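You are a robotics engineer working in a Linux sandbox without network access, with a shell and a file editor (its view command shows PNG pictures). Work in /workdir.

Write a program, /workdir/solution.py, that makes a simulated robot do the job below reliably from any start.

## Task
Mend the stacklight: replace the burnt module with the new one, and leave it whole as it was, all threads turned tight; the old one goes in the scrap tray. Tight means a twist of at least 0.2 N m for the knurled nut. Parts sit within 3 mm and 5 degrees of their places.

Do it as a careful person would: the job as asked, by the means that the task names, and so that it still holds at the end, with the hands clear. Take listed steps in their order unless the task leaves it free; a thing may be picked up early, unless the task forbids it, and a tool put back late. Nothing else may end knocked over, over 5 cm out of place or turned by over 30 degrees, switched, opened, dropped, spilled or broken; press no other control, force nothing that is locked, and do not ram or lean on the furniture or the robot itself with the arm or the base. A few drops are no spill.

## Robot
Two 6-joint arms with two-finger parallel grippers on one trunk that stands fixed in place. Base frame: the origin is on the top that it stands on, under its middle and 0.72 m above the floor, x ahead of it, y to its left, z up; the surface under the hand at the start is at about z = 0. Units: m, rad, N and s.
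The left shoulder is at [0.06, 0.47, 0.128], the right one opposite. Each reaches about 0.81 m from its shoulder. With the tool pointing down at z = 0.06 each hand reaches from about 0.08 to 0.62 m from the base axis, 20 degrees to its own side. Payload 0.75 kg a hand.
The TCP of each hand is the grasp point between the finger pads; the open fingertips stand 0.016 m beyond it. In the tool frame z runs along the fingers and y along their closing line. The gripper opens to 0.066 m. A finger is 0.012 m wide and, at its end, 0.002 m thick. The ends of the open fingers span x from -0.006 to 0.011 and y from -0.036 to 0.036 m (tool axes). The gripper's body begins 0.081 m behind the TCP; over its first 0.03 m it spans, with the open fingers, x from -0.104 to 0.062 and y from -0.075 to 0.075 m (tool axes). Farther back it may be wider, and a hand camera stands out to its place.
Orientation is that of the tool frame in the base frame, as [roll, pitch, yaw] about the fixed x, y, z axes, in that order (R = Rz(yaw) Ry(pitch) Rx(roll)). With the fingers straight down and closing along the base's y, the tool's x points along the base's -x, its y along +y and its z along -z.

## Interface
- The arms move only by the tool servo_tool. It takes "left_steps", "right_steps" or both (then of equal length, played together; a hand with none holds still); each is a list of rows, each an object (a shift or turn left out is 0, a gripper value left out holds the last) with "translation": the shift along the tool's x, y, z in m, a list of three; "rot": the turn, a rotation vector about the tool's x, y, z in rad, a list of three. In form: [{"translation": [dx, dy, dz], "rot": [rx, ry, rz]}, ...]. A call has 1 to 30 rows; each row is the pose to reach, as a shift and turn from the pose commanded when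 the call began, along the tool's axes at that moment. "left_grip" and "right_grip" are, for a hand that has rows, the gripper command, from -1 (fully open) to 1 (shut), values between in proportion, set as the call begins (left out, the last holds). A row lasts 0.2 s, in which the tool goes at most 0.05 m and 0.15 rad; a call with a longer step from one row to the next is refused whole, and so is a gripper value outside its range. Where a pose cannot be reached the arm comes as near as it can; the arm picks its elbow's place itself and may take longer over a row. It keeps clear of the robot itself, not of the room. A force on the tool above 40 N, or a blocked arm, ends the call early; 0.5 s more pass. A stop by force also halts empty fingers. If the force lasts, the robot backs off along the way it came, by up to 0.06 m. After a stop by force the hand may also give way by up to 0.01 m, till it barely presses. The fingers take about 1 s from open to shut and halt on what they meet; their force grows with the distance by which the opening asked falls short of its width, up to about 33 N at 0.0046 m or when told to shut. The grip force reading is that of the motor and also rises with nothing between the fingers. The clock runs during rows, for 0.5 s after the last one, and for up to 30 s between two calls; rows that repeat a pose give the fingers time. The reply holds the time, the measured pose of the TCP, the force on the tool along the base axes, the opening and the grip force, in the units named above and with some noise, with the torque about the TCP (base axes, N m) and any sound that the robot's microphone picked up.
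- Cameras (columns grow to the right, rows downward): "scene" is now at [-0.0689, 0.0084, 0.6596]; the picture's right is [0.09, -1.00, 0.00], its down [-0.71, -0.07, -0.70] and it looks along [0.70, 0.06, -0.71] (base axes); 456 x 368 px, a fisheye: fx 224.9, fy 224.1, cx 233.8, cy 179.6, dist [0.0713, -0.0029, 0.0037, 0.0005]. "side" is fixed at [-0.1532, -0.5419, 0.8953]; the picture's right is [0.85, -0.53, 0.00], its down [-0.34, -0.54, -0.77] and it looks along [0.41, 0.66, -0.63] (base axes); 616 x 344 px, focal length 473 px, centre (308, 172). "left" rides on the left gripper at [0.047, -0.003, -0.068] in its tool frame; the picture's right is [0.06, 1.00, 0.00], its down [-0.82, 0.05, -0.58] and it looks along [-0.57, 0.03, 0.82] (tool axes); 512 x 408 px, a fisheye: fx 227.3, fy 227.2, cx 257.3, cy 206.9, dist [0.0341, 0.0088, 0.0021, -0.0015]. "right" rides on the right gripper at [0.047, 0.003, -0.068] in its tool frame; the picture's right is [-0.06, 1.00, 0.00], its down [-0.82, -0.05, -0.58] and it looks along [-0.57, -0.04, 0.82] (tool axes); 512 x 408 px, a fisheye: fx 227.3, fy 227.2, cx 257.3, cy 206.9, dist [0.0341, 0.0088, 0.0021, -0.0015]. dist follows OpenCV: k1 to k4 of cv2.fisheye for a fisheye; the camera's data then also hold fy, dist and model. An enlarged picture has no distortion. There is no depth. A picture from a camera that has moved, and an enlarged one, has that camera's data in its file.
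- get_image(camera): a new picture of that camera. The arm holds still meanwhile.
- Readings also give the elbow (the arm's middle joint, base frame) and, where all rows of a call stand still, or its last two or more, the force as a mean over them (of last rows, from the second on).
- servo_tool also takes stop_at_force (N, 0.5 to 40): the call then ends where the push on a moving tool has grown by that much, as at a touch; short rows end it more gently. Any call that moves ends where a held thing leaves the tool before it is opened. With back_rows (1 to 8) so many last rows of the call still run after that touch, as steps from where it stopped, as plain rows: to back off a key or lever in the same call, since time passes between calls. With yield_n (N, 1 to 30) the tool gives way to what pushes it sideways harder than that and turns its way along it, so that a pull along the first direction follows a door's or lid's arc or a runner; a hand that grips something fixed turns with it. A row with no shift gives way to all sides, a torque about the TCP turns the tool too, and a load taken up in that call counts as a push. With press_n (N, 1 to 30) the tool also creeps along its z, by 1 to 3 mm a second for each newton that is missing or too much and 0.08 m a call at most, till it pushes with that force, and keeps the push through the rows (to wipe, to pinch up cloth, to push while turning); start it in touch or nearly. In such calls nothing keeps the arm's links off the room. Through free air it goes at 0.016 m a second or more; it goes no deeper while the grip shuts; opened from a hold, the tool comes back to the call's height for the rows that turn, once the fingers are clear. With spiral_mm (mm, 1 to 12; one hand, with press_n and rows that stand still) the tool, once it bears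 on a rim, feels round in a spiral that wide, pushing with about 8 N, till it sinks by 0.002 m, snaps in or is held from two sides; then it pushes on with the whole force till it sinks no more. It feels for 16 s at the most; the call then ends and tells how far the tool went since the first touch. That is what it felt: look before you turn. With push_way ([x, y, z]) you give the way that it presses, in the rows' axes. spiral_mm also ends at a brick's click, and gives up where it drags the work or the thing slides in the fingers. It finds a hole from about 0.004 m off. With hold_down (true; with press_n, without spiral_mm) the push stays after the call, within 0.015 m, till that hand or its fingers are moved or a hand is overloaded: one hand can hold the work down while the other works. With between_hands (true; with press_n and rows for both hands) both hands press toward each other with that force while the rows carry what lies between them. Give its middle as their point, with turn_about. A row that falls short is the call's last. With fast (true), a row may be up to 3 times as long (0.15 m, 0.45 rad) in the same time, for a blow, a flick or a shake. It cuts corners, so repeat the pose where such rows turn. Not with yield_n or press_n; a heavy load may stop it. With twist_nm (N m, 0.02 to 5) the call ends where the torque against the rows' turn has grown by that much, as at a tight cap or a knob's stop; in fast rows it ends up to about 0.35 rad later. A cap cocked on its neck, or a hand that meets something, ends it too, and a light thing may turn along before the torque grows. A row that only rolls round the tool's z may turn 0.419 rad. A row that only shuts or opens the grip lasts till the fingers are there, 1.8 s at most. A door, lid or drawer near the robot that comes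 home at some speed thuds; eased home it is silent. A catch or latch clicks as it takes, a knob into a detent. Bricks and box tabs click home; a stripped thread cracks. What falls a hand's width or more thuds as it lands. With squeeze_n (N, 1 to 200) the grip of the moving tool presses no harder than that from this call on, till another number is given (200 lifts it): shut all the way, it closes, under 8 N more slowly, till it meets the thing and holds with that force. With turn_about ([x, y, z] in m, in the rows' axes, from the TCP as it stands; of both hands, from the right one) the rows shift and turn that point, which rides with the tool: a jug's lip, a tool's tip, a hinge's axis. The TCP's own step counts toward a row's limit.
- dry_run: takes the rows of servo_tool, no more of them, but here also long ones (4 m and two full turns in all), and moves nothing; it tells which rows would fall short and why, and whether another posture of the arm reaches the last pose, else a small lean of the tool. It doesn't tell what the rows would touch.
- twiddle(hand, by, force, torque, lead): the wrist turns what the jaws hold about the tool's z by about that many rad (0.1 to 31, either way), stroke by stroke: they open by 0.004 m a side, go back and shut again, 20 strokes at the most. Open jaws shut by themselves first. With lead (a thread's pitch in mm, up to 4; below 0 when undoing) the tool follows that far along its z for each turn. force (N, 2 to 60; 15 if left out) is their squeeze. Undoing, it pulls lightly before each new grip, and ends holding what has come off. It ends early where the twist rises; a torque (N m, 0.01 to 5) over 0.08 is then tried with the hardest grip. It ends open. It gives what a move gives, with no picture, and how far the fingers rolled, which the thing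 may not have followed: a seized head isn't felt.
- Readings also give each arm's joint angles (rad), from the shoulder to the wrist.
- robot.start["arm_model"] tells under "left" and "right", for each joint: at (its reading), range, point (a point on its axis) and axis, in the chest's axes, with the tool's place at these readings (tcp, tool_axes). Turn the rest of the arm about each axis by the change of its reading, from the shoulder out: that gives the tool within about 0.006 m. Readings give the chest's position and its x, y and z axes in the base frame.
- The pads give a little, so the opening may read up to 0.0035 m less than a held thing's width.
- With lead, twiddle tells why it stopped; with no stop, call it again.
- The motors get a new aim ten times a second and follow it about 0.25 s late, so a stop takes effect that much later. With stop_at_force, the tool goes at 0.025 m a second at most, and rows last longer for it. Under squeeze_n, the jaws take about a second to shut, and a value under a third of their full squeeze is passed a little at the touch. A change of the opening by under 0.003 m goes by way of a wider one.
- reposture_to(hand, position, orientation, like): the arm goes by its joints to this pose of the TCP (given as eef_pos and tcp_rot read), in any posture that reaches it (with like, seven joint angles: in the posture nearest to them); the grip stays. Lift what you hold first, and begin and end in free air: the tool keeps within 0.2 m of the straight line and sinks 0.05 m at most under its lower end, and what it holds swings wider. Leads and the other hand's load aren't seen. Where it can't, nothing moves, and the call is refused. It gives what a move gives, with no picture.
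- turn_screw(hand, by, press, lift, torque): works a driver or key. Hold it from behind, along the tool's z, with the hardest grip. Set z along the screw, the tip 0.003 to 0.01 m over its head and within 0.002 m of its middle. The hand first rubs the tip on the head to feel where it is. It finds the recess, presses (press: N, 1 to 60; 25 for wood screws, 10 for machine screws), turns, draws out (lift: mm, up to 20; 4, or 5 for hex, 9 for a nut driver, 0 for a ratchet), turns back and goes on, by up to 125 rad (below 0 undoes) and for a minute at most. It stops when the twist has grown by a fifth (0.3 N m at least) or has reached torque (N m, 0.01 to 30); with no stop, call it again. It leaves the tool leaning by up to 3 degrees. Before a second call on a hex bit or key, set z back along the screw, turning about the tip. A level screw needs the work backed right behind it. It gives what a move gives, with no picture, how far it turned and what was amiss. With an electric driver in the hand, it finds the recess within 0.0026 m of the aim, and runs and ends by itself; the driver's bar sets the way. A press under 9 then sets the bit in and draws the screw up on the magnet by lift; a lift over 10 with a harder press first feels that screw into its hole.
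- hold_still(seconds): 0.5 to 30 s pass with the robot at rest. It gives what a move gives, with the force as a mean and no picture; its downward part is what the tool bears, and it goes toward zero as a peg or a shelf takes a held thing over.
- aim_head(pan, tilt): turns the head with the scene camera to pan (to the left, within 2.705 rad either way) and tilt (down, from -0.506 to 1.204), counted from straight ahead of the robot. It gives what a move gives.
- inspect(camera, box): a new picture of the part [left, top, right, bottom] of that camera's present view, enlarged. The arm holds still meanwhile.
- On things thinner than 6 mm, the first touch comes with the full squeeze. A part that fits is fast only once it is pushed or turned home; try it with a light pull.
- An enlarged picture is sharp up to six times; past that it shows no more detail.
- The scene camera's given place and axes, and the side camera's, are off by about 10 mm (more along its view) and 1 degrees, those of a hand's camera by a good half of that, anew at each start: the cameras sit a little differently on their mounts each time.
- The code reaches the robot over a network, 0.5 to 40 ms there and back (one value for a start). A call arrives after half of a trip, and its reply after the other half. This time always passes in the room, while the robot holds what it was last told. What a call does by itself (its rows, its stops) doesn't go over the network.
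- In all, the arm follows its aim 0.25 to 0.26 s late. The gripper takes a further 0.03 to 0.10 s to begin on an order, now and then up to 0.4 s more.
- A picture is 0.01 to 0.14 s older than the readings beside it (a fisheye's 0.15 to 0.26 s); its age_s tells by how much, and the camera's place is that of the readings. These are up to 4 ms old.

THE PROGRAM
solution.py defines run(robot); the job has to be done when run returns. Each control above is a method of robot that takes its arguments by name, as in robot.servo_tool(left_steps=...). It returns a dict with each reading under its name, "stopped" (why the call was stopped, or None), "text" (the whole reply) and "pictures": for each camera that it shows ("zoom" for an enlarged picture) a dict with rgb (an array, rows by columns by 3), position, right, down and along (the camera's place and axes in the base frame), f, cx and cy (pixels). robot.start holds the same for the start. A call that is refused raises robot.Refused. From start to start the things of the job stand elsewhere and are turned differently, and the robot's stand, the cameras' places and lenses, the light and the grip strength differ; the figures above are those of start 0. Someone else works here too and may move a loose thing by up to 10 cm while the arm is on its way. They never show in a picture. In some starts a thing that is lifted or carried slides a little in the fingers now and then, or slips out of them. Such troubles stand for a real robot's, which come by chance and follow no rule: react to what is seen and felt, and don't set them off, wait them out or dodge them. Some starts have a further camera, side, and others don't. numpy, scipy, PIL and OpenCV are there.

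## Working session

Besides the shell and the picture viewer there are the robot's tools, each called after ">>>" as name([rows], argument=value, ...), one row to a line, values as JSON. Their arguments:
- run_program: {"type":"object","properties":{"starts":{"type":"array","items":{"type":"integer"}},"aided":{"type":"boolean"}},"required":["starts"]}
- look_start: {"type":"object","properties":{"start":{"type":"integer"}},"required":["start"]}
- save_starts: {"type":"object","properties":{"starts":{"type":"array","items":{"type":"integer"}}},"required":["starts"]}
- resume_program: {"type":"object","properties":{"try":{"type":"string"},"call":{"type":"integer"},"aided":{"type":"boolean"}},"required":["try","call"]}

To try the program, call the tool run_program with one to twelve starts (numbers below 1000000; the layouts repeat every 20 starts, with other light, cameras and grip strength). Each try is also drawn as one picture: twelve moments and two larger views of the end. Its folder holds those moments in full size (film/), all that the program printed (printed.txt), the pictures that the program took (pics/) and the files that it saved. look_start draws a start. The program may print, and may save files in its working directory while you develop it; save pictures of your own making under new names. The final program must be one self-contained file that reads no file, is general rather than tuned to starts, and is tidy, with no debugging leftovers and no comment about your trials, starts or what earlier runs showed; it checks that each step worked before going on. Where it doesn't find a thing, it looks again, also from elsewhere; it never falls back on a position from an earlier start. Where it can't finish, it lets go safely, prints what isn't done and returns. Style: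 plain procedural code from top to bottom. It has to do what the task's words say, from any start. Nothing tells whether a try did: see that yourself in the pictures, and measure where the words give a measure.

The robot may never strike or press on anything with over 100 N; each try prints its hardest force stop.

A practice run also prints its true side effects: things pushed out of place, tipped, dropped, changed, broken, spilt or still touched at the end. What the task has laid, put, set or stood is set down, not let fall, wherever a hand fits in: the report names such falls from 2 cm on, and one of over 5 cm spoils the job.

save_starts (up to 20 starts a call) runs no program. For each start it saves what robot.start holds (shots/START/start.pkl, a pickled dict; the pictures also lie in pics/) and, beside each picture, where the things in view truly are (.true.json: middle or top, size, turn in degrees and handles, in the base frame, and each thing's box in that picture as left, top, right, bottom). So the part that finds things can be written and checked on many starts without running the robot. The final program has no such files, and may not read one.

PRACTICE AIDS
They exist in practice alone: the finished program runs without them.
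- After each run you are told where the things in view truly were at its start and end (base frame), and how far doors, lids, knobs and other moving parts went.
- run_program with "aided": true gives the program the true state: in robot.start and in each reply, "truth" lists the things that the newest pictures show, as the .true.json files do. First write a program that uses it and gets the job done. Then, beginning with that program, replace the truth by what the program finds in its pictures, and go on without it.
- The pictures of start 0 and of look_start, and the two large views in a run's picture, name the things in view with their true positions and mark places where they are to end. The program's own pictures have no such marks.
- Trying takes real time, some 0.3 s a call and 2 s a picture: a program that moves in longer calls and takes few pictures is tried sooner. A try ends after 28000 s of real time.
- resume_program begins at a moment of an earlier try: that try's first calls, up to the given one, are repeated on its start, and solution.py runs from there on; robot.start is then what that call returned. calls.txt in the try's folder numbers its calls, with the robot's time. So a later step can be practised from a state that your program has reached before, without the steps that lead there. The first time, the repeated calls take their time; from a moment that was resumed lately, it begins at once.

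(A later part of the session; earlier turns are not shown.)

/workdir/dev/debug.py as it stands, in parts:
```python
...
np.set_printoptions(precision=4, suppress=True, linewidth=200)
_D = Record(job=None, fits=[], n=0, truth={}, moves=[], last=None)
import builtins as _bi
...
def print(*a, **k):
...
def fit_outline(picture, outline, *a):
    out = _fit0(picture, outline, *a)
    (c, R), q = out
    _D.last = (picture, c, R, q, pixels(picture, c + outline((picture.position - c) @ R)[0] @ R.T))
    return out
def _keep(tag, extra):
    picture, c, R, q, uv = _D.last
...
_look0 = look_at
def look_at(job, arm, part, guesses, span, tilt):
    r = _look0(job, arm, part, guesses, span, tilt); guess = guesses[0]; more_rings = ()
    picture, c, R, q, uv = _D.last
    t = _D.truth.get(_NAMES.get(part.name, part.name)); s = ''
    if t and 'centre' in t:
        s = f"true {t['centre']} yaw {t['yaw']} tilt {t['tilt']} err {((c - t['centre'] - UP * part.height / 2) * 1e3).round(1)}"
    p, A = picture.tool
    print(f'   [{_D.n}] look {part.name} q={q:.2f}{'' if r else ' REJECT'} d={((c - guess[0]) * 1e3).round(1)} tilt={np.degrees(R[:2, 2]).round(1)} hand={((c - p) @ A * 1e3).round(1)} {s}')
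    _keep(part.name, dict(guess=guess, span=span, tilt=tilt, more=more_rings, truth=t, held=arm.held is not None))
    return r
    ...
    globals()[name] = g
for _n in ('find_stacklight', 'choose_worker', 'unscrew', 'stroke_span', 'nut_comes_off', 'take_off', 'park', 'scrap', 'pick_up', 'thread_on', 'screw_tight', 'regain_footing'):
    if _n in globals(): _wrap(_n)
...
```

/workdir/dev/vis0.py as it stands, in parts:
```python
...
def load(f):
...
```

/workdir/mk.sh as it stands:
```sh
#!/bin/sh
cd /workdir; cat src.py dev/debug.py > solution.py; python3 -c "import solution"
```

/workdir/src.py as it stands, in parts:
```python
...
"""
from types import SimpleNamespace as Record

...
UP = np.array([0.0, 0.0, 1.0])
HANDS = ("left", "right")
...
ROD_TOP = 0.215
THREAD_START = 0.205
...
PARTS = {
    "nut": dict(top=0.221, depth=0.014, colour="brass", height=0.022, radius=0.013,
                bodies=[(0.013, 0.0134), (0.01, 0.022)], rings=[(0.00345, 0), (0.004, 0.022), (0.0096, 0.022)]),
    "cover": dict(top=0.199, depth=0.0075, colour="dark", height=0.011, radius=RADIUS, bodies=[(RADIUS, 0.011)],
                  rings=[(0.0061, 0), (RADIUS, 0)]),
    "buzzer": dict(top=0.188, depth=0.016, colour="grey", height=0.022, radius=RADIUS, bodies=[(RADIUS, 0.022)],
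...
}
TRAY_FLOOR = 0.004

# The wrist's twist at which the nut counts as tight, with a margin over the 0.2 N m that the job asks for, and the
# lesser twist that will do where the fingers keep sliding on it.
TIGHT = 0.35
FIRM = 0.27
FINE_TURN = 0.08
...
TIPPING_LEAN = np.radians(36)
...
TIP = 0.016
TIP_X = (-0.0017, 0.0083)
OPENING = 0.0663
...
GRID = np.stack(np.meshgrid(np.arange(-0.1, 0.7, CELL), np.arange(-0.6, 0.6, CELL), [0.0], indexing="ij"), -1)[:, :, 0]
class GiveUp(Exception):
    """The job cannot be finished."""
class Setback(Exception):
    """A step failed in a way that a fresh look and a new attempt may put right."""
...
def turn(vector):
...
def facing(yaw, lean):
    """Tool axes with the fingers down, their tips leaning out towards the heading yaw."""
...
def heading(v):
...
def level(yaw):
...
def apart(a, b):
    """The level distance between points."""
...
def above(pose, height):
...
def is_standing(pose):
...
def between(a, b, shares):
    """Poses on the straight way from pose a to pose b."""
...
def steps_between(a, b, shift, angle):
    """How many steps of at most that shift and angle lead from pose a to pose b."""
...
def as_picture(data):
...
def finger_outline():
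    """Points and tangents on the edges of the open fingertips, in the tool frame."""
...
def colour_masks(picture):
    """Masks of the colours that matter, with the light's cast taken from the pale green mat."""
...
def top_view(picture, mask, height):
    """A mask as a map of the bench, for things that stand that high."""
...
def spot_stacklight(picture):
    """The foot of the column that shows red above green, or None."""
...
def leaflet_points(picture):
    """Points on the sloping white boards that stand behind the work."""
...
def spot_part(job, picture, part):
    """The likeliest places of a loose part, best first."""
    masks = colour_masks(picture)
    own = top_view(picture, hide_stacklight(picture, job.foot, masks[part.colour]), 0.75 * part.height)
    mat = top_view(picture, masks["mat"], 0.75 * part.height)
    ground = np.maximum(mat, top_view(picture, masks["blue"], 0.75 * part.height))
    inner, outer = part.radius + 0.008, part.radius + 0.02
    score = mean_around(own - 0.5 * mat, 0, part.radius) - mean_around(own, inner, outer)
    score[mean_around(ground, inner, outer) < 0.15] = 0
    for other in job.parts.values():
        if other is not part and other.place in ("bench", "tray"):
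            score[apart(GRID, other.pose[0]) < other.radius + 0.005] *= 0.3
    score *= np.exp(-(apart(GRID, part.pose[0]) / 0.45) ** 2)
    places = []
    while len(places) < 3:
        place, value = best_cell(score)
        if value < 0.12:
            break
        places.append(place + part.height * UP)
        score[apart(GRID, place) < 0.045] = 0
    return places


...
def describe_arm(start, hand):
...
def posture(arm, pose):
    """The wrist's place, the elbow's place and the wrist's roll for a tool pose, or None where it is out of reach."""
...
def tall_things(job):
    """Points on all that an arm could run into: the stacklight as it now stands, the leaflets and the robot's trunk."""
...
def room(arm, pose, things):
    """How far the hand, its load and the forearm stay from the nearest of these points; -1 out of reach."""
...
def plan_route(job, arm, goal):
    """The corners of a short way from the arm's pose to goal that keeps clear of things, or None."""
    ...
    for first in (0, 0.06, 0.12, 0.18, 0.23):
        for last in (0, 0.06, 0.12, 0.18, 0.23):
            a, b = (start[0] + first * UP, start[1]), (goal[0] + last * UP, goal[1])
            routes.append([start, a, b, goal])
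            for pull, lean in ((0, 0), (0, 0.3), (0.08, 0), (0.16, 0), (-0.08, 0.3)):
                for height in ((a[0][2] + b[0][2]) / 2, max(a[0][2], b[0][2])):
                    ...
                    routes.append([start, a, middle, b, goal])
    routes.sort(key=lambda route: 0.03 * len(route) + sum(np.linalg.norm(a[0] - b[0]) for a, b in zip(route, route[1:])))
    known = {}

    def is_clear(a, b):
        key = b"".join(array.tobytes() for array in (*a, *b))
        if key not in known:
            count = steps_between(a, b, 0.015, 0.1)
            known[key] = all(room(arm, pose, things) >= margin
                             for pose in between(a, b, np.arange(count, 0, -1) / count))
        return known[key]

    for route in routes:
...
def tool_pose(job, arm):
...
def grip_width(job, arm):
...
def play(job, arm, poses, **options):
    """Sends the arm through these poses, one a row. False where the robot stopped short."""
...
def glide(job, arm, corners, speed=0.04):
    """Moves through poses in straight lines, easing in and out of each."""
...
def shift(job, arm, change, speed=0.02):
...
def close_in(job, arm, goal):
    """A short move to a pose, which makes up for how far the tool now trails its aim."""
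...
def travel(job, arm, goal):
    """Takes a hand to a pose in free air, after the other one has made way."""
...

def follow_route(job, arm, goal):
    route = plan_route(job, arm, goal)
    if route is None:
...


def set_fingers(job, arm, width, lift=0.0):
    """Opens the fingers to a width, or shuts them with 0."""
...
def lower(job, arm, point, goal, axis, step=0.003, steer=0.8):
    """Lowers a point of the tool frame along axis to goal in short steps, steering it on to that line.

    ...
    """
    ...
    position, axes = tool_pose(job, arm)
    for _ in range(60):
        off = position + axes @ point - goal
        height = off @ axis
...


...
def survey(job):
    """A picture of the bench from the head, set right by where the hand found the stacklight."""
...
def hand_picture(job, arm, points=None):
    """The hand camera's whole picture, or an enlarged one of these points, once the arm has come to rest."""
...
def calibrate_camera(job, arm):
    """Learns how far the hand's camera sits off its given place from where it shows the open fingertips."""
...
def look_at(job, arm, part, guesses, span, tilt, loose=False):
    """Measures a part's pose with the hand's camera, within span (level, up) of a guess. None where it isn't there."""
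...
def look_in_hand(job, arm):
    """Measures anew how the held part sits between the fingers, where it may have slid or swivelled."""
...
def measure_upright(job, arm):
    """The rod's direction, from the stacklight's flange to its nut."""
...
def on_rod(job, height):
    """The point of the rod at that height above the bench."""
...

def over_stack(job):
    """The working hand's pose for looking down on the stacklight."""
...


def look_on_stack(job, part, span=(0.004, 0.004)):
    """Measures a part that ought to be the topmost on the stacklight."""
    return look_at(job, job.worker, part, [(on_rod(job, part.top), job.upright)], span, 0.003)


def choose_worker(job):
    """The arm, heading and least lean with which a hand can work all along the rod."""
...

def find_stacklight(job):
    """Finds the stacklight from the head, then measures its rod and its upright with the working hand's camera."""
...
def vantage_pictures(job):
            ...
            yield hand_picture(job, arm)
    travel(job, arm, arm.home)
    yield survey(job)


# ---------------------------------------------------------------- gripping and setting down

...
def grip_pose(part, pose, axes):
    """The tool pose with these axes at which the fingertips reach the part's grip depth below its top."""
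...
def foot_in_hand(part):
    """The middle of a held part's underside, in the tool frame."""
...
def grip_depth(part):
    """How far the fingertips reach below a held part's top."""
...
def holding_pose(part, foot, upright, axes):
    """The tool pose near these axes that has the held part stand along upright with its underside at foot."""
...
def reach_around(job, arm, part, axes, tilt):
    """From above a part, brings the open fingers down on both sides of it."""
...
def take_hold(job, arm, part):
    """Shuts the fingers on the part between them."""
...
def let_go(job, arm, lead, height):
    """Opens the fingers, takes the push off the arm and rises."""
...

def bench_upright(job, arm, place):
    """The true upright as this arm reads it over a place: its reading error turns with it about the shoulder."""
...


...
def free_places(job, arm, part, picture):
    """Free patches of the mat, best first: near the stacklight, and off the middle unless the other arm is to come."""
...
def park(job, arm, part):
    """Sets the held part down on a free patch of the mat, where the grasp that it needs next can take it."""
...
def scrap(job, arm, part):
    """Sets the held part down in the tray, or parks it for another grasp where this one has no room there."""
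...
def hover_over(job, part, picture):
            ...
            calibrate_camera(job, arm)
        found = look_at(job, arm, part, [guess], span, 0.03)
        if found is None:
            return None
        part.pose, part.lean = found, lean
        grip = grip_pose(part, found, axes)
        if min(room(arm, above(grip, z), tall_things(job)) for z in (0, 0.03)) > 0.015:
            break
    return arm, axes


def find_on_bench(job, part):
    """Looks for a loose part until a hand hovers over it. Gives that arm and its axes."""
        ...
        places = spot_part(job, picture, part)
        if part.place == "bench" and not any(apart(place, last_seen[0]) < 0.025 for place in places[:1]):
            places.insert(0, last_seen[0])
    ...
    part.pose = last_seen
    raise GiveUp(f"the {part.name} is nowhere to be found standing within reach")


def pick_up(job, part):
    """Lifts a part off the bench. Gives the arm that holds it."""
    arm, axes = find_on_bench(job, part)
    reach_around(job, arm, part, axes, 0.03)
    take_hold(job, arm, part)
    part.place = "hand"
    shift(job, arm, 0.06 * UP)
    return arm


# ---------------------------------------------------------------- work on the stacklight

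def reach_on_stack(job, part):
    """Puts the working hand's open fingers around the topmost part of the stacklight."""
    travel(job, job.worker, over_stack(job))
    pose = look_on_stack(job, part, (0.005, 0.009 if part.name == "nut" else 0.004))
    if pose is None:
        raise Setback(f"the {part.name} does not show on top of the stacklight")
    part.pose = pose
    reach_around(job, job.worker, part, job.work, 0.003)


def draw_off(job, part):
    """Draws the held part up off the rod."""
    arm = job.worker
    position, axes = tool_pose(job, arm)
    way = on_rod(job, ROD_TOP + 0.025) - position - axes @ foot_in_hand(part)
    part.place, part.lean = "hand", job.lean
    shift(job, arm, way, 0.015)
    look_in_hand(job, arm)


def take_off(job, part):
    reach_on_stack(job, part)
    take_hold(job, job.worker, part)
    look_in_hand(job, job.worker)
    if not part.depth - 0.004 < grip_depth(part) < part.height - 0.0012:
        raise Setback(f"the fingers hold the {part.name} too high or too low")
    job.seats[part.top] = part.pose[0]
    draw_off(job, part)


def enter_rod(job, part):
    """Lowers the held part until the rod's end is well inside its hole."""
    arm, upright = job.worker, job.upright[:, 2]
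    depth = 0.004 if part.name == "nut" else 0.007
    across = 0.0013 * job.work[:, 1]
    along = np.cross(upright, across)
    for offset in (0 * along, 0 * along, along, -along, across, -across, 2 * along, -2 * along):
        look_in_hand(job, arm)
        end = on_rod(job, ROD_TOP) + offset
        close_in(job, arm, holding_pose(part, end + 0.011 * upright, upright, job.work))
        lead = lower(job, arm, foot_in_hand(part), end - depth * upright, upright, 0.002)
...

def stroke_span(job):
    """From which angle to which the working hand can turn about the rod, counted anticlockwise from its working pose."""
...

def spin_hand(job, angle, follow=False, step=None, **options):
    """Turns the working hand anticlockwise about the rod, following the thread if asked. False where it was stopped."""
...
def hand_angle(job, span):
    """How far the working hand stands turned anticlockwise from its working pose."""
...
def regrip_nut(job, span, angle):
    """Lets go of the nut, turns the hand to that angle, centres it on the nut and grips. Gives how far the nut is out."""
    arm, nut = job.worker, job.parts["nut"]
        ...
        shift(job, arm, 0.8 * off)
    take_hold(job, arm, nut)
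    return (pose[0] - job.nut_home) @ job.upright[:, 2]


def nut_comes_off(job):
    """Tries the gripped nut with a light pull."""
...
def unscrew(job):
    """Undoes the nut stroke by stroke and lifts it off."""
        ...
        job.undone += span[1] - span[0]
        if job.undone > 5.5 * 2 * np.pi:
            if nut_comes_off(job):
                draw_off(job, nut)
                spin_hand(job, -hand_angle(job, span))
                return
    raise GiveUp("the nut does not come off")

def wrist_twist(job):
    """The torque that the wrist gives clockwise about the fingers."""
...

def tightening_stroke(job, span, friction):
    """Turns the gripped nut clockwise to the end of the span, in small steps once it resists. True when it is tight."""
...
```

View /workdir/dev/m.png

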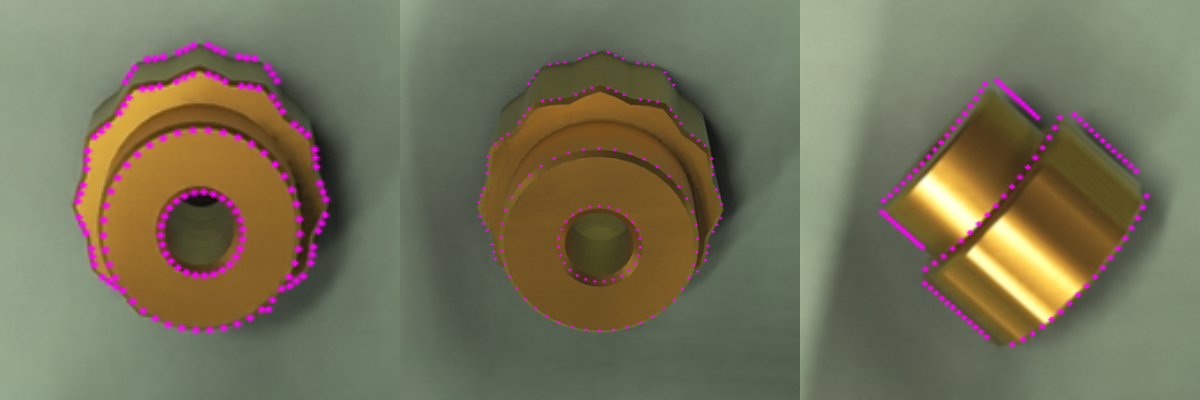

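```bash
cd /workdir && cat > dev/edit2.py <<'EOF'
s=open('src.py').read()
def rep(a,b,new):
    global s
    i=s.index(a); j=s.index(b,i) if b else len(s); s=s[:i]+new+s[j:]
def sub(a,new):
    global s
    assert s.count(a)==1,(s.count(a),a); s=s.replace(a,new)

# ---- routes
sub('''    def is_clear(a, b):
        key = b"".join(array.tobytes() for array in (*a, *b))
        if key not in known:
            count = steps_between(a, b, 0.015, 0.1)
            known[key] = all(room(arm, pose, things) >= margin
                             for pose in between(a, b, np.arange(count, 0, -1) / count))
        return known[key]
''','''    def is_allowed(pose):
        gap = room(arm, pose, things)
        return gap >= margin or (gap < 0 and overstretched and np.linalg.norm(pose[0] - start[0]) < 0.05)

    def is_clear(a, b):
        key = b"".join(array.tobytes() for array in (*a, *b))
        if key not in known:
            count = steps_between(a, b, 0.015, 0.1)
            known[key] = all(is_allowed(pose) for pose in between(a, b, np.arange(count, 0, -1) / count))
        return known[key]
''')
sub('''    routes.sort(key=lambda route: 0.03 * len(route) + sum(np.linalg.norm(a[0] - b[0]) for a, b in zip(route, route[1:])))
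    known = {}
''','''    routes.sort(key=lambda route: sum(0.03 + np.linalg.norm(a[0] - b[0]) for a, b in zip(route, route[1:])))
    overstretched, known = posture(arm, start) is None, {}
''')
sub('''def follow_route(job, arm, goal):''','''def clear_the_view(job):
    for arm in job.arms.values():
        follow_route(job, arm, arm.home)


def follow_route(job, arm, goal):''')

# ---- looking
sub('''def look_on_stack(job, part, span=(0.004, 0.004)):
    """Measures a part that ought to be the topmost on the stacklight."""
    return look_at(job, job.worker, part, [(on_rod(job, part.top), job.upright)], span, 0.003)
''','''def look_on_stack(job, part):
    """Measures the topmost part of the stacklight. Gives how far it is above its seat, or None where it isn't there."""
    travel(job, job.worker, over_stack(job))
    pose = look_at(job, job.worker, part, [(on_rod(job, part.top + 0.003), job.upright)], (0.005, 0.007), 0.003)
    if pose is None:
        return None
    part.pose = pose
    return height_on_rod(job, pose[0]) - part.top
''')
sub('''def over_stack(job):''','''def height_on_rod(job, point):
    return PARTS["nut"]["top"] + (point - job.nut_home) @ job.upright[:, 2]


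def over_stack(job):''')
rep('def find_stacklight','# ---------------------------------------------------------------- gripping','''def measure_stacklight(job, arm, yaw, lean):
    """Makes this arm the working one, and measures the rod's place and direction with its camera."""
    job.worker, job.lean, job.work, job.upright = arm, lean, facing(yaw, lean), np.eye(3)
    nut = job.parts["nut"]
    job.nut_home = job.foot + nut.top * UP
    travel(job, arm, (on_rod(job, 0.275), job.work))
    calibrate_camera(job, arm)
    for span, tilt, height in (((0.04, 0.015), 0.05, 0.256), ((0.008, 0.008), 0.003, 0.245), ((0.004, 0.004), 0.003, 0)):
        pose = None
        for _ in range(3):
            pose = pose or look_at(job, arm, nut, [(job.nut_home, job.upright)], span, tilt)
        if pose is None:
            raise GiveUp("the hand's camera does not show the stacklight's nut")
        job.nut_home = pose[0]
        job.upright = measure_upright(job, arm)
        job.work = job.upright @ facing(yaw, lean)
        if height:
            close_in(job, arm, (on_rod(job, height), job.work))
    job.foot = job.nut_home * [1, 1, 0]


def find_stacklight(job):
    """Finds the stacklight from the head, then measures it with the hand that is to work on it."""
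    for arm in job.arms.values():
        glide(job, arm, [(arm.home[0] * [1, 1, 0] + arm.aim[0][2] * UP, arm.home[1]), arm.home])
    for pan in (0.1, 0.6, -0.5):
        job.robot.aim_head(pan=pan, tilt=1.0)
        picture = as_picture(job.robot.get_image(camera="scene")["pictures"]["scene"])
        job.foot = spot_stacklight(picture)
        if job.foot is not None:
            break
    else:
        raise GiveUp("the stacklight is nowhere to be seen")
    job.leaflet = leaflet_points(picture)
    job.robot.aim_head(pan=float(0.6 * heading(job.foot)), tilt=1.05)
    rows, columns = picture.rgb.shape[:2]
    job.scene_box = [columns // 2 - 150, rows // 2 - 150, columns // 2 + 150, rows // 2 + 150]
    seen_at = spot_stacklight(survey(job))
    seen_at = job.foot if seen_at is None else seen_at

    measure_stacklight(job, *choose_worker(job))
    arm, yaw, lean = choose_worker(job)
    if arm is not job.worker or lean != job.lean:
        measure_stacklight(job, arm, yaw, lean)
    job.scene_error = job.foot - seen_at
    job.leaflet += job.scene_error
    for part in job.parts.values():
        part.pose, part.grasp = (job.foot, np.eye(3)), (arm, lean)


def vantage_pictures(job):
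    """Pictures of the bench: from the head, again with the arms aside, then from the empty working hand."""
    yield survey(job)
    clear_the_view(job)
    yield survey(job)
    arm = job.worker
    for spin in (0, 0.8, -0.8):
        pose = (on_rod(job, 0.27), turn(spin * UP) @ job.work)
        if arm.held is None and posture(arm, pose):
            travel(job, arm, pose)
            yield hand_picture(job, arm)
    clear_the_view(job)
    yield survey(job)


''')
sub('''    score *= np.exp(-(apart(GRID, part.pose[0]) / 0.45) ** 2)
''','''    distance = apart(GRID, part.pose[0])
    score *= np.exp(-(distance / 0.45) ** 2) * (distance < (0.3 if part.name == "nut" else 0.6))
''')

# ---- gripping
sub('''def bench_upright(job, arm, place):''','''def put_down(job, arm):
    """Lowers the hand straight down until what it holds bears on something, and lets go."""
    position = tool_pose(job, arm)[0]
    let_go(job, arm, lower(job, arm, np.zeros(3), position * [1, 1, 0], UP, 0.005, 0.3), 0.07)


def bench_upright(job, arm, place):''')
sub('''    for _ in range(60):
        off = position''','''    for _ in range(80):
        off = position''')
sub('''        travel(job, arm, arm.home)
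    raise GiveUp(f"there is no free place''','''        clear_the_view(job)
    raise GiveUp(f"there is no free place''')
sub('''        travel(job, arm, arm.home)
        raise Setback("the scrap''','''        clear_the_view(job)
        raise Setback("the scrap''')
sub('''    travel(job, arm, arm.home)
    if apart(find_tray''','''    clear_the_view(job)
    if apart(find_tray''')
sub('''        found = look_at(job, arm, part, [guess], span, 0.03)
        if found is None:
            return None
        part.pose, part.lean = found, lean
        grip = grip_pose(part, found, axes)
        if min(room(arm, above(grip, z), tall_things(job)) for z in (0, 0.03)) > 0.015:
            break
''','''        found = look_at(job, arm, part, [guess], span, 0.03, loose=True)
        if found is None:
            return None
        part.pose, part.lean = found, lean
        grip = grip_pose(part, found, axes)
        if not is_standing(found) or min(room(arm, above(grip, z), tall_things(job)) for z in (0, 0.03)) > 0.015:
            break
''')
sub('''        if part.place == "bench" and not any(''','''        if part.place != "unknown" and not any(''')
sub('''nowhere to be found standing within reach''','''nowhere to be found within reach''')
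rep('def pick_up','# ---------------------------------------------------------------- work on','''def pick_up(job, part):
    """Lifts a part off the bench, unless it turns out to have fallen over."""
    arm, axes = find_on_bench(job, part)
    if not is_standing(part.pose):
        part.place = "fallen"
        return
    reach_around(job, arm, part, axes, 0.03)
    take_hold(job, arm, part)
    part.place = "hand"
    shift(job, arm, 0.06 * UP)


# ---------------------------------------------------------------- standing a fallen part up

def body_middle(part, pose):
    """The middle of a part's widest body."""
    return pose[0] - part.bodies[0][1] / 2 * pose[1][:, 2]


def resting_height(part, pose):
    return part.radius if abs(pose[1][2, 2]) < 0.5 else part.bodies[0][1] / 2


def rest_on_bench(job, arm, part):
    """Slides a fallen part's measured pose along the camera's sight to about the height at which it must rest."""
    position, axes = tool_pose(job, arm)
    middle = body_middle(part, part.pose)
    sight = middle - position - axes @ arm.mount[0]
    excess = middle[2] - resting_height(part, part.pose)
    part.pose = (part.pose[0] - (excess - np.clip(excess, -0.003, 0.003)) * sight / sight[2], part.pose[1])


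def pinch_pose(part, pose, axes):
    """The tool pose with these axes that has a fallen part's widest body between the fingertips."""
    below = min(0.011, resting_height(part, pose) - 0.002) - np.ptp(TIP_X) / 2 * abs(axes[2, 0])
    return body_middle(part, pose) - axes @ [np.mean(TIP_X), 0, TIP + below / axes[2, 2]], axes


def low_things(picture, part):
    """Points on whatever is not bare mat around a part, taken to be as high as the tray."""
    clutter = cv2.medianBlur((top_view(picture, colour_masks(picture)["mat"], 0.01) < 0.5).astype(np.uint8), 5)
    distance = apart(GRID, part.pose[0])
    points = GRID[::4, ::4][((clutter > 0) & (distance > 1.6 * part.radius + 0.025) & (distance < 0.22))[::4, ::4]]
    return np.vstack([points + 0.015 * UP, points + 0.035 * UP])


def pinches(job, part, pose, lean, things):
    """The ways to pinch a fallen part with the wrist leaning over its top face, best first: (arm, yaw, tool pose)."""
    top = pose[1][:, 2]
    yaws = [heading(top)] if part.name == "nut" else [heading(top), heading(-top)]
    options = []
    for arm in job.arms.values():
        for yaw in np.radians(np.arange(0, 360, 30)) if top[2] < -0.5 else yaws:
            for roll in (0, np.pi):
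                grip = pinch_pose(part, pose, facing(yaw + np.pi, lean) @ turn(roll * UP))
                gap = min(room(arm, above(grip, z), things) for z in (0, 0.04, 0.08))
                if gap > 0.008:
                    cost = apart(pose[0], arm.shoulder) + 0.03 * abs(posture(arm, grip).roll) - 10 * min(gap, 0.025)
                    options.append((cost, arm, yaw, grip))
    return [option[1:] for option in sorted(options, key=lambda option: option[0])]


def plan_landing(job, part, pinch, lean, picture, things):
    """A free place and a tool pose over it that has turned the pinched part by twice the lean towards standing.

    Where the part will not stand yet, it is laid so that it can be turned further. None where there is no such place.
    """
    arm, yaw, (position, axes) = pinch
    middle = body_middle(part, part.pose)
    tipping = turn(2 * lean * np.cross(level(yaw), UP))
    for place in free_places(job, arm, part, picture):
        for spin in np.radians([0, 30, -30, 60, -60, 90, -90, 120, -120, 150, -150, 180]):
            change, landing = turn(spin * UP) @ tipping, place + 0.013 * UP
            pose = (landing + change @ (position - middle), change @ axes)
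            left = (landing + change @ (part.pose[0] - middle), change @ part.pose[1])
            if (min(room(arm, above(pose, z), things) for z in (0, 0.04, 0.08)) > 0.015
                    and (is_standing(left) or pinches(job, part, left, TIPPING_LEAN, things))):
                return place, pose
    return None


def move_fallen(job, part, pinch, place, landing):
    """Pinches a fallen part, carries it to its landing pose and lets go."""
    arm, _, (_, axes) = pinch
    travel(job, arm, above(pinch[2], 0.065))
    if arm.camera_error is None:
        calibrate_camera(job, arm)
    for span in ((0.016, 0.008), (0.006, 0.005)):
        pose = look_at(job, arm, part, [part.pose], span, 0.08)
        if pose is None:
            raise Setback(f"the {part.name} is no longer under the hand")
        part.pose = pose
        rest_on_bench(job, arm, part)
        grip = pinch_pose(part, part.pose, axes)
        close_in(job, arm, above(grip, part.radius + 0.017))
    if part.name == "nut":
        set_fingers(job, arm, 0.048)
    if lower(job, arm, np.zeros(3), grip[0], UP, 0.004) and (tool_pose(job, arm)[0] - grip[0])[2] > 0.007:
        raise Setback(f"the fingers met something on the way to the {part.name}")
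    take_hold(job, arm, part)
    shift(job, arm, 0.08 * UP)
    travel(job, arm, above(landing, 0.06))
    close_in(job, arm, above(landing, 0.03))
    put_down(job, arm)
    part.place, part.pose, part.gripped = "tipped", (place + part.height * UP, np.eye(3)), None


def tip_over(job, part):
    """Gives a fallen part a quarter turn towards standing, or first moves it to where there is room for that."""
    clear_the_view(job)
    picture = survey(job)
    part.pose = above(part.pose, resting_height(part, part.pose) - body_middle(part, part.pose)[2])
    things = np.vstack([tall_things(job), low_things(picture, part)])
    for lean, obstacles in ((TIPPING_LEAN, things), (0, tall_things(job))):
        for pinch in pinches(job, part, part.pose, lean, obstacles)[:6]:
            landing = plan_landing(job, part, pinch, lean, picture, things)
            if landing and plan_route(job, pinch[0], above(pinch[2], 0.065)) is not None:
                move_fallen(job, part, pinch, *landing)
                return
    raise GiveUp(f"the {part.name} has fallen over where no hand can turn it")


''')

# ---- stack
rep('def reach_on_stack','def stroke_span','''def reach_on_stack(job, part):
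    """Puts the working hand's open fingers around the topmost part of the stacklight."""
    if look_on_stack(job, part) is None:
        raise Setback(f"the {part.name} does not show on top of the stacklight")
    reach_around(job, job.worker, part, job.work, 0.003)


def held_foot(job, part):
    """Where the middle of the held part's underside is."""
    position, axes = tool_pose(job, job.worker)
    return position + axes @ foot_in_hand(part)


def draw_off(job, part):
    """Draws the held part up off the rod."""
    part.place, part.lean = "rod", job.lean
    shift(job, job.worker, on_rod(job, ROD_TOP + 0.025) - held_foot(job, part), 0.015)
    part.place = "hand"
    look_in_hand(job, job.worker)


def take_off(job, part):
    reach_on_stack(job, part)
    take_hold(job, job.worker, part)
    look_in_hand(job, job.worker)
    if not part.depth - 0.004 < grip_depth(part) < part.height - 0.0012:
        raise Setback(f"the fingers hold the {part.name} too high or too low")
    job.seats.setdefault(part.top, part.pose[0] - part.height * job.upright[:, 2])
    draw_off(job, part)


def feel_down(job):
    """Presses lightly down the rod and feels round until the held part slips past what it has caught on."""
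    arm = job.worker
    play(job, arm, [arm.aim] * 3, press_n=6, spiral_mm=4, push_way=(-job.upright[:, 2] @ arm.aim[1]).tolist())


def enter_rod(job, part):
    """Lowers the held part until the rod's end is well inside its hole."""
    arm, upright = job.worker, job.upright[:, 2]
    travel(job, arm, holding_pose(part, on_rod(job, ROD_TOP + 0.025), upright, job.work))
    look_in_hand(job, arm)
    close_in(job, arm, holding_pose(part, on_rod(job, ROD_TOP + 0.011), upright, job.work))
    part.place = "rod"
    if lower(job, arm, foot_in_hand(part), on_rod(job, ROD_TOP - 0.007), upright, 0.002):
        feel_down(job)
    if height_on_rod(job, held_foot(job, part)) > ROD_TOP - 0.004:
        raise Setback(f"the {part.name} does not go on to the rod")


def thread_on(job, part):
    """Slides the held part down the rod until it rests on the one below, or on the thread, and lets go."""
    arm, upright = job.worker, job.upright[:, 2]
    seat = on_rod(job, THREAD_START) if part.name == "nut" else job.seats[part.top]
    enter_rod(job, part)
    way = seat + 0.012 * upright - held_foot(job, part)
    if way[2] < -0.005:
        play(job, arm, between(arm.aim, (arm.aim[0] + way, arm.aim[1]), np.linspace(0, 1, 9)[1:]), stop_at_force=15)
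    lead = lower(job, arm, foot_in_hand(part), seat - 0.008 * upright, upright, 0.002, 0.0)
    if (held_foot(job, part) - seat) @ upright > 0.0035:
        feel_down(job)
        lead = 0.0
    if (held_foot(job, part) - seat) @ upright > 0.0055:
        raise Setback(f"the {part.name} sticks on the rod")
    part.place = "stack"
    let_go(job, arm, lead, over_stack(job)[0][2] - tool_pose(job, arm)[0][2] + 0.003)
    check_seat(job, part)


def check_seat(job, part):
    """Looks whether a part sits on the stacklight, and takes it off again where it hangs too high."""
    gap = look_on_stack(job, part)
    part.place = "unknown" if gap is None else "stack"
    if gap is not None and gap > 0.0045 and part.name != "nut":
        take_off(job, part)


''')
sub('''        if job.undone > 5.5 * 2 * np.pi:
            if nut_comes_off(job):
                draw_off(job, nut)
                spin_hand(job, -hand_angle(job, span))
                return
''','''        if job.undone > 5.5 * 2 * np.pi and nut_comes_off(job):
            job.undone = 5.5 * 2 * np.pi
            draw_off(job, nut)
            spin_hand(job, -hand_angle(job, span))
            return
''')
sub('''    take_hold(job, arm, nut)
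    return (pose[0] - job.nut_home) @ job.upright[:, 2]
''','''    take_hold(job, arm, nut)
''')
sub('''turns the hand to that angle, centres it on the nut and grips. Gives how far the nut is out."""''','''turns the hand to that angle, centres it on the nut and grips again."""''')
rep('def tightening_stroke',None,'''def tightening_stroke(job, span, friction, twists):
    """Turns the gripped nut clockwise through the span, in small steps once it resists. True when it is tight."""
    angle = FINE_TURN
    while hand_angle(job, span) > span[0] + FINE_TURN:
        stop = dict(twist_nm=0.1) if angle > FINE_TURN else {}
        whole = spin_hand(job, -angle, follow=True, step=0.15, **stop)
        twists.append(wrist_twist(job) - friction)
        if twists[-1] > TIGHT or sum(twist > FIRM for twist in twists) >= 10:
            return True
        angle = min(2.0, hand_angle(job, span) - span[0]) if whole and twists[-1] < 0.07 else FINE_TURN
    return False


def screw_tight(job):
    """Runs the nut down stroke by stroke and turns it tight. Takes it off again where it binds before it is home."""
    arm, nut, span = job.worker, job.parts["nut"], stroke_span(job)
    reach_on_stack(job, nut)
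    idle, twists = [], []
    for _ in range(4):
        spin_hand(job, -FINE_TURN)
        idle.append(wrist_twist(job))
    for _ in range(int(16 * 2 * np.pi / (span[1] - span[0]))):
        regrip_nut(job, span, span[1])
        if tightening_stroke(job, span, np.median(idle), twists):
            break
    else:
        raise GiveUp("the nut does not come tight")
    set_fingers(job, arm, 0.046)
    spin_hand(job, -hand_angle(job, span))
    let_go(job, arm, 0, 0.04)
    gap = look_on_stack(job, nut)
    if gap is None:
        raise Setback("the nut does not show on top of the stacklight")
    if gap > 0.003:
        unscrew(job)
    else:
        nut.place = "tight"


# ---------------------------------------------------------------- the job

def holder(job, part):
    """The arm that truly has this part between its fingers, or None."""
    for arm in job.arms.values():
        if arm.held is part and grip_width(job, arm) > 2 * part.radius - 0.008:
            return arm
    return None


def free_hands(job):
    """Opens both hands and raises them clear of the stacklight and the bench."""
    for arm in job.arms.values():
        if grip_width(job, arm) < OPENING - 0.004:
            set_fingers(job, arm, OPENING)
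        height = over_stack(job)[0][2] if apart(arm.aim[0], job.foot) < 0.03 else 0.09
        if arm.aim[0][2] < height:
            shift(job, arm, (height - arm.aim[0][2]) * UP)


def regain_footing(job, part):
    """After a setback: gets the part in work firmly in hand and off the rod, or lets go and finds out where it is."""
    arm = holder(job, part)
    if arm and part.place == "rod":
        draw_off(job, part)
    if arm and part.place == "hand":
        if apart(arm.aim[0], job.foot) > 0.03 and arm.aim[0][2] < 0.07:
            shift(job, arm, 0.05 * UP)
        return
    if arm and part.place == "fallen":
        put_down(job, arm)
    lost_at = next((arm.aim[0] for arm in job.arms.values() if arm.held is part), part.pose[0])
    free_hands(job)
    part.pose, part.place = (lost_at * [1, 1, 0] + part.height * UP, np.eye(3)), "unknown"
    if apart(lost_at, job.foot) < 0.05:
        check_seat(job, part)


def next_move(job, part, goal):
    """Does the one thing that brings a part nearer to its goal."""
    arm = holder(job, part)
    if part.place == "stack" and goal == "tight":
        screw_tight(job)
    elif part.place == "stack" and part.name == "nut":
        unscrew(job)
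    elif part.place == "stack":
        take_off(job, part)
    elif part.place == "fallen":
        tip_over(job, part)
    elif arm is None:
        pick_up(job, part)
    elif goal == "tray":
        scrap(job, arm, part)
    elif goal != "bench" and arm is job.worker and part.lean == job.lean:
        thread_on(job, part)
    else:
        park(job, arm, part)


def bring(job, part, goal):
    """Takes a part from wherever it is to the goal: "bench", "tray", "stack" or, for the nut, "tight"."""
    trouble = None
    for _ in range(30):
        try:
            if trouble:
                regain_footing(job, part)
                trouble = None
            if part.place == goal:
                return
            next_move(job, part, goal)
        except (Setback, job.robot.Refused) as setback:
            print(f"Setback: {setback}.")
            trouble = setback
    raise GiveUp(str(trouble or f"the {part.name} does not get to its place"))


def withdraw(job):
    """Sets down what a hand still holds, on a free place if there is one, and takes the hands away."""
    for part in job.parts.values():
        arm = holder(job, part)
        if arm and part.place == "hand":
            with suppress(GiveUp, Setback):
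                park(job, arm, part)
        if holder(job, part) and part.place != "stack":
            with suppress(Setback):
                put_down(job, arm)
    with suppress(Setback):
        free_hands(job)
        clear_the_view(job)


def run(robot):
    parts = {name: Record(name=name, place="unknown" if name == "new module" else "stack", pose=None, in_hand=None,
                          gripped=None, grasp=None, lean=0.0, **shape) for name, shape in PARTS.items()}
    job = Record(robot=robot, reading=robot.start, parts=parts, seats={}, undone=0.0, scene_error=np.zeros(3),
                 arms={hand: describe_arm(robot.start, hand) for hand in HANDS})
    steps = [(name, "bench") for name in ("nut", "cover", "buzzer", "red module")] + [("burnt module", "tray")]
    steps += [(name, "stack") for name in ("new module", "red module", "buzzer", "cover")] + [("nut", "tight")]
    try:
        find_stacklight(job)
    except (GiveUp, Setback, robot.Refused) as trouble:
        print(f"Stopped: {trouble}. Nothing of the job is done.")
        return
    try:
        while steps:
            bring(job, parts[steps[0][0]], steps[0][1])
            steps.pop(0)
        print("The stacklight is mended.")
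    except GiveUp as trouble:
        print(f"Stopped: {trouble}. Not done: {'; '.join(TO_DO[goal].format(name) for name, goal in steps)}.")
    withdraw(job)
''')
sub('''TRAY_FLOOR = 0.004
''','''TRAY_FLOOR = 0.004
TO_DO = dict(bench="take the {} off", tray="put the {} in the scrap tray", stack="put the {} on",
             tight="screw the {} tight")
''')
sub('from types import','from contextlib import suppress\nfrom types import')
open('src.py','w').write(s)
d=open('dev/debug.py').read()
d=d.replace('''def look_at(job, arm, part, guesses, span, tilt):
    r = _look0(job, arm, part, guesses, span, tilt); guess = guesses[0]; more_rings = ()
    picture, c, R, q, uv = _D.last''','''def look_at(job, arm, part, guesses, span, tilt, **k):
    _D.all = []
    r = _look0(job, arm, part, guesses, span, tilt, **k); guess = guesses[0]; more_rings = ()
    _D.last = next((x for x in _D.all if r and x[1] is r[0]), _D.all[0])
    if len(_D.all) > 1: print('   attitudes', [round(x[3], 2) for x in _D.all], 'axis', _D.last[2][:, 2].round(2))
    picture, c, R, q, uv = _D.last''')
d=d.replace("    return out\ndef _keep","    _D.all.append(_D.last)\n    return out\ndef _keep").replace("moves=[], last=None","moves=[], last=None, all=[]")
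d=d.replace("(c - t['centre'] - UP * part.height / 2)","(c - t['centre'] - R[:, 2] * part.height / 2)")
d=d.replace("'regain_footing')","'regain_footing', 'feel_down', 'tip_over', 'move_fallen', 'put_down')")
open('dev/debug.py','w').write(d)
EOF
python3 dev/edit2.py && ./mk.sh && python3 -m pyflakes src.py; awk 'length>120{print FILENAME": "FNR": "length}' src.py; grep -n "job.yaw" src.py
```

```text
src.py: 809: 121
src.py: 1307: 121
python3.13: No module named pyflakes
```

```bash
cd /workdir && cat > dev/ed.py <<'EOF'
class Ed:
    def __init__(s,p='/workdir/src.py'): s.p=p; s.s=open(p).read()
    def rep(s,a,b,new):
        i=s.s.index(a); j=s.s.index(b,i) if b else len(s.s); s.s=s.s[:i]+new+s.s[j:]
    def sub(s,a,new,n=1):
        assert s.s.count(a)==n,(s.s.count(a),a); s.s=s.s.replace(a,new)
    def save(s): open(s.p,'w').write(s.s)
EOF
python3 - <<'EOF'
from dev.ed import Ed
e=Ed()
e.sub('''    points, tangents = finger_outline()
    for roll''','''    if arm.camera_error is not None:
        return
    points, tangents = finger_outline()
    for roll''')
e.sub('''        if arm.camera_error is None:
            calibrate_camera(job, arm)''','''        calibrate_camera(job, arm)''')
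e.sub('''    if arm.camera_error is None:
        calibrate_camera(job, arm)''','''    calibrate_camera(job, arm)''')
e.rep('    travel(job, job.worker, over_stack(job))\n    pose = look_at','def choose_worker','''    for rise in (0, 0.012):
        travel(job, job.worker, above(over_stack(job), rise))
        pose = look_at(job, job.worker, part, [(on_rod(job, part.top + 0.003), job.upright)], (0.005, 0.007), 0.003)
        if pose is not None:
            part.pose = pose
            return height_on_rod(job, pose[0]) - part.top
    return None


''')
e.sub('''    for span, tilt, height in (((0.04, 0.015), 0.05, 0.256), ((0.008, 0.008), 0.003, 0.245), ((0.004, 0.004), 0.003, 0)):
''','''    for span, tilt, height in (((0.04, 0.015), 0.05, 0.256), ((0.008,) * 2, 0.003, 0.245), ((0.004,) * 2, 0.003, 0)):
''')
e.sub('''"""From which angle to which the working hand can turn about the rod, counted anticlockwise from its working pose."""''','''"""From which angle to which the working hand can turn about the rod, anticlockwise from its working pose."""''')
e.sub('''    part.pose = last_seen
    raise GiveUp(f"the {part.name} is nowhere to be found within reach")''','''    part.pose = last_seen
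    return None''')
e.sub('''Gives that arm and its axes."""
    last_seen''','''Gives that arm and its axes, or None."""
    last_seen''')
e.rep('def pick_up','# ---------------------------------------------------------------- standing','''def pick_up(job, part):
    """Lifts a part off the bench, unless it turns out to have fallen over or to sit on the stacklight."""
    hover = find_on_bench(job, part)
    if hover is None:
        check_seat(job, part)
        if part.place == "unknown":
            raise GiveUp(f"the {part.name} is nowhere to be found within reach")
    elif is_standing(part.pose):
        arm, axes = hover
        reach_around(job, arm, part, axes, 0.03)
        take_hold(job, arm, part)
        part.place = "hand"
        shift(job, arm, 0.06 * UP)
    else:
        part.place = "fallen"


''')
e.sub('''    arm.held = part
''','''    arm.held, part.doubtful = part, False
''')
e.sub('''    look_in_hand(job, arm)
    upright = bench_upright(job, arm, place)''','''    with suppress(Setback):
        look_in_hand(job, arm)
    upright = bench_upright(job, arm, place)''')
e.sub('''    if arm and part.place == "hand":
        if apart(arm.aim[0], job.foot) > 0.03''','''    if arm and part.place == "hand":
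        part.doubtful = True
        if apart(arm.aim[0], job.foot) > 0.03''')
e.sub('''part.lean == job.lean:
        thread_on''','''part.lean == job.lean and not part.doubtful:
        thread_on''')
e.sub('grasp=None, lean=0.0, **shape) for name, shape in PARTS.items()}','grasp=None, lean=0.0, doubtful=False, **shape)\n             for name, shape in PARTS.items()}')
e.save()
EOF
cat > dev/topple.py <<'EOF'

def topple(job, part):
    arm, axes = find_on_bench(job, part); clear_the_view(job); picture = survey(job)
    things = np.vstack([tall_things(job), low_things(picture, part)])
    m = body_middle(part, part.pose); k = part.bodies[0][1]
    flip = part.pose[1] @ turn([np.pi, 0, 0]); real = part.pose
    fake = (m + k / 2 * flip[:, 2], flip)
    if not is_standing(real): m[2] = part.radius; fake = (m + k / 2 * flip[:, 2], flip)
    part.pose = fake
    for pinch in pinches(job, part, fake, TIPPING_LEAN, things):
        landing = plan_landing(job, part, pinch, TIPPING_LEAN, picture, things)
        if landing: break
    else:
        print('cannot topple'); part.place = 'unknown'; part.pose = (m, np.eye(3)); return
    arm, _, grip = pinch
    travel(job, arm, above(grip, 0.065)); calibrate_camera(job, arm)
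    pose = look_at(job, arm, part, [real], (0.016, 0.008), 0.08)
    grip = (grip[0] + (body_middle(part, pose) - m) * [1, 1, 0], grip[1])
    close_in(job, arm, above(grip, 0.04)); lower(job, arm, np.zeros(3), grip[0], UP, 0.004); take_hold(job, arm, part)
    shift(job, arm, 0.08 * UP); travel(job, arm, above(landing[1], 0.06)); put_down(job, arm)
    part.place, part.pose = 'unknown', (landing[0] + part.height * UP, np.eye(3))
    print('toppled', part.name)
_bring0 = bring
def bring(job, part, goal):
    if part.name == 'nut' and goal == 'bench':
        _bring0(job, part, goal)
        topple(job, part)
        if int(_rs * 1e4) % 2 == 0: topple(job, part)
        _bring0(job, part, goal)
        new = job.parts['new module']
        pick_up(job, new); new.doubtful = True; _bring0(job, new, 'bench')
        topple(job, new); _bring0(job, new, 'bench')
        _bring0(job, part, 'tight')
        raise GiveUp('test over')
_run1 = run
def run(robot):
    global _rs
    _rs = robot.start['left_eef_pos'][0]; _run1(robot)
EOF
./mk.sh; cat dev/topple.py >> solution.py; python3 - <<'EOF'
import pickle
print([(s,int(pickle.load(open(f'shots/{s}/start.pkl','rb'))['left_eef_pos'][0]*1e4)%2) for s in range(20)])
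EOF
```

```text
[(0, 1), (1, 0), (2, 0), (3, 1), (4, 1), (5, 0), (6, 0), (7, 0), (8, 0), (9, 0), (10, 1), (11, 1), (12, 0), (13, 1), (14, 1), (15, 0), (16, 0), (17, 0), (18, 0), (19, 0)]
```

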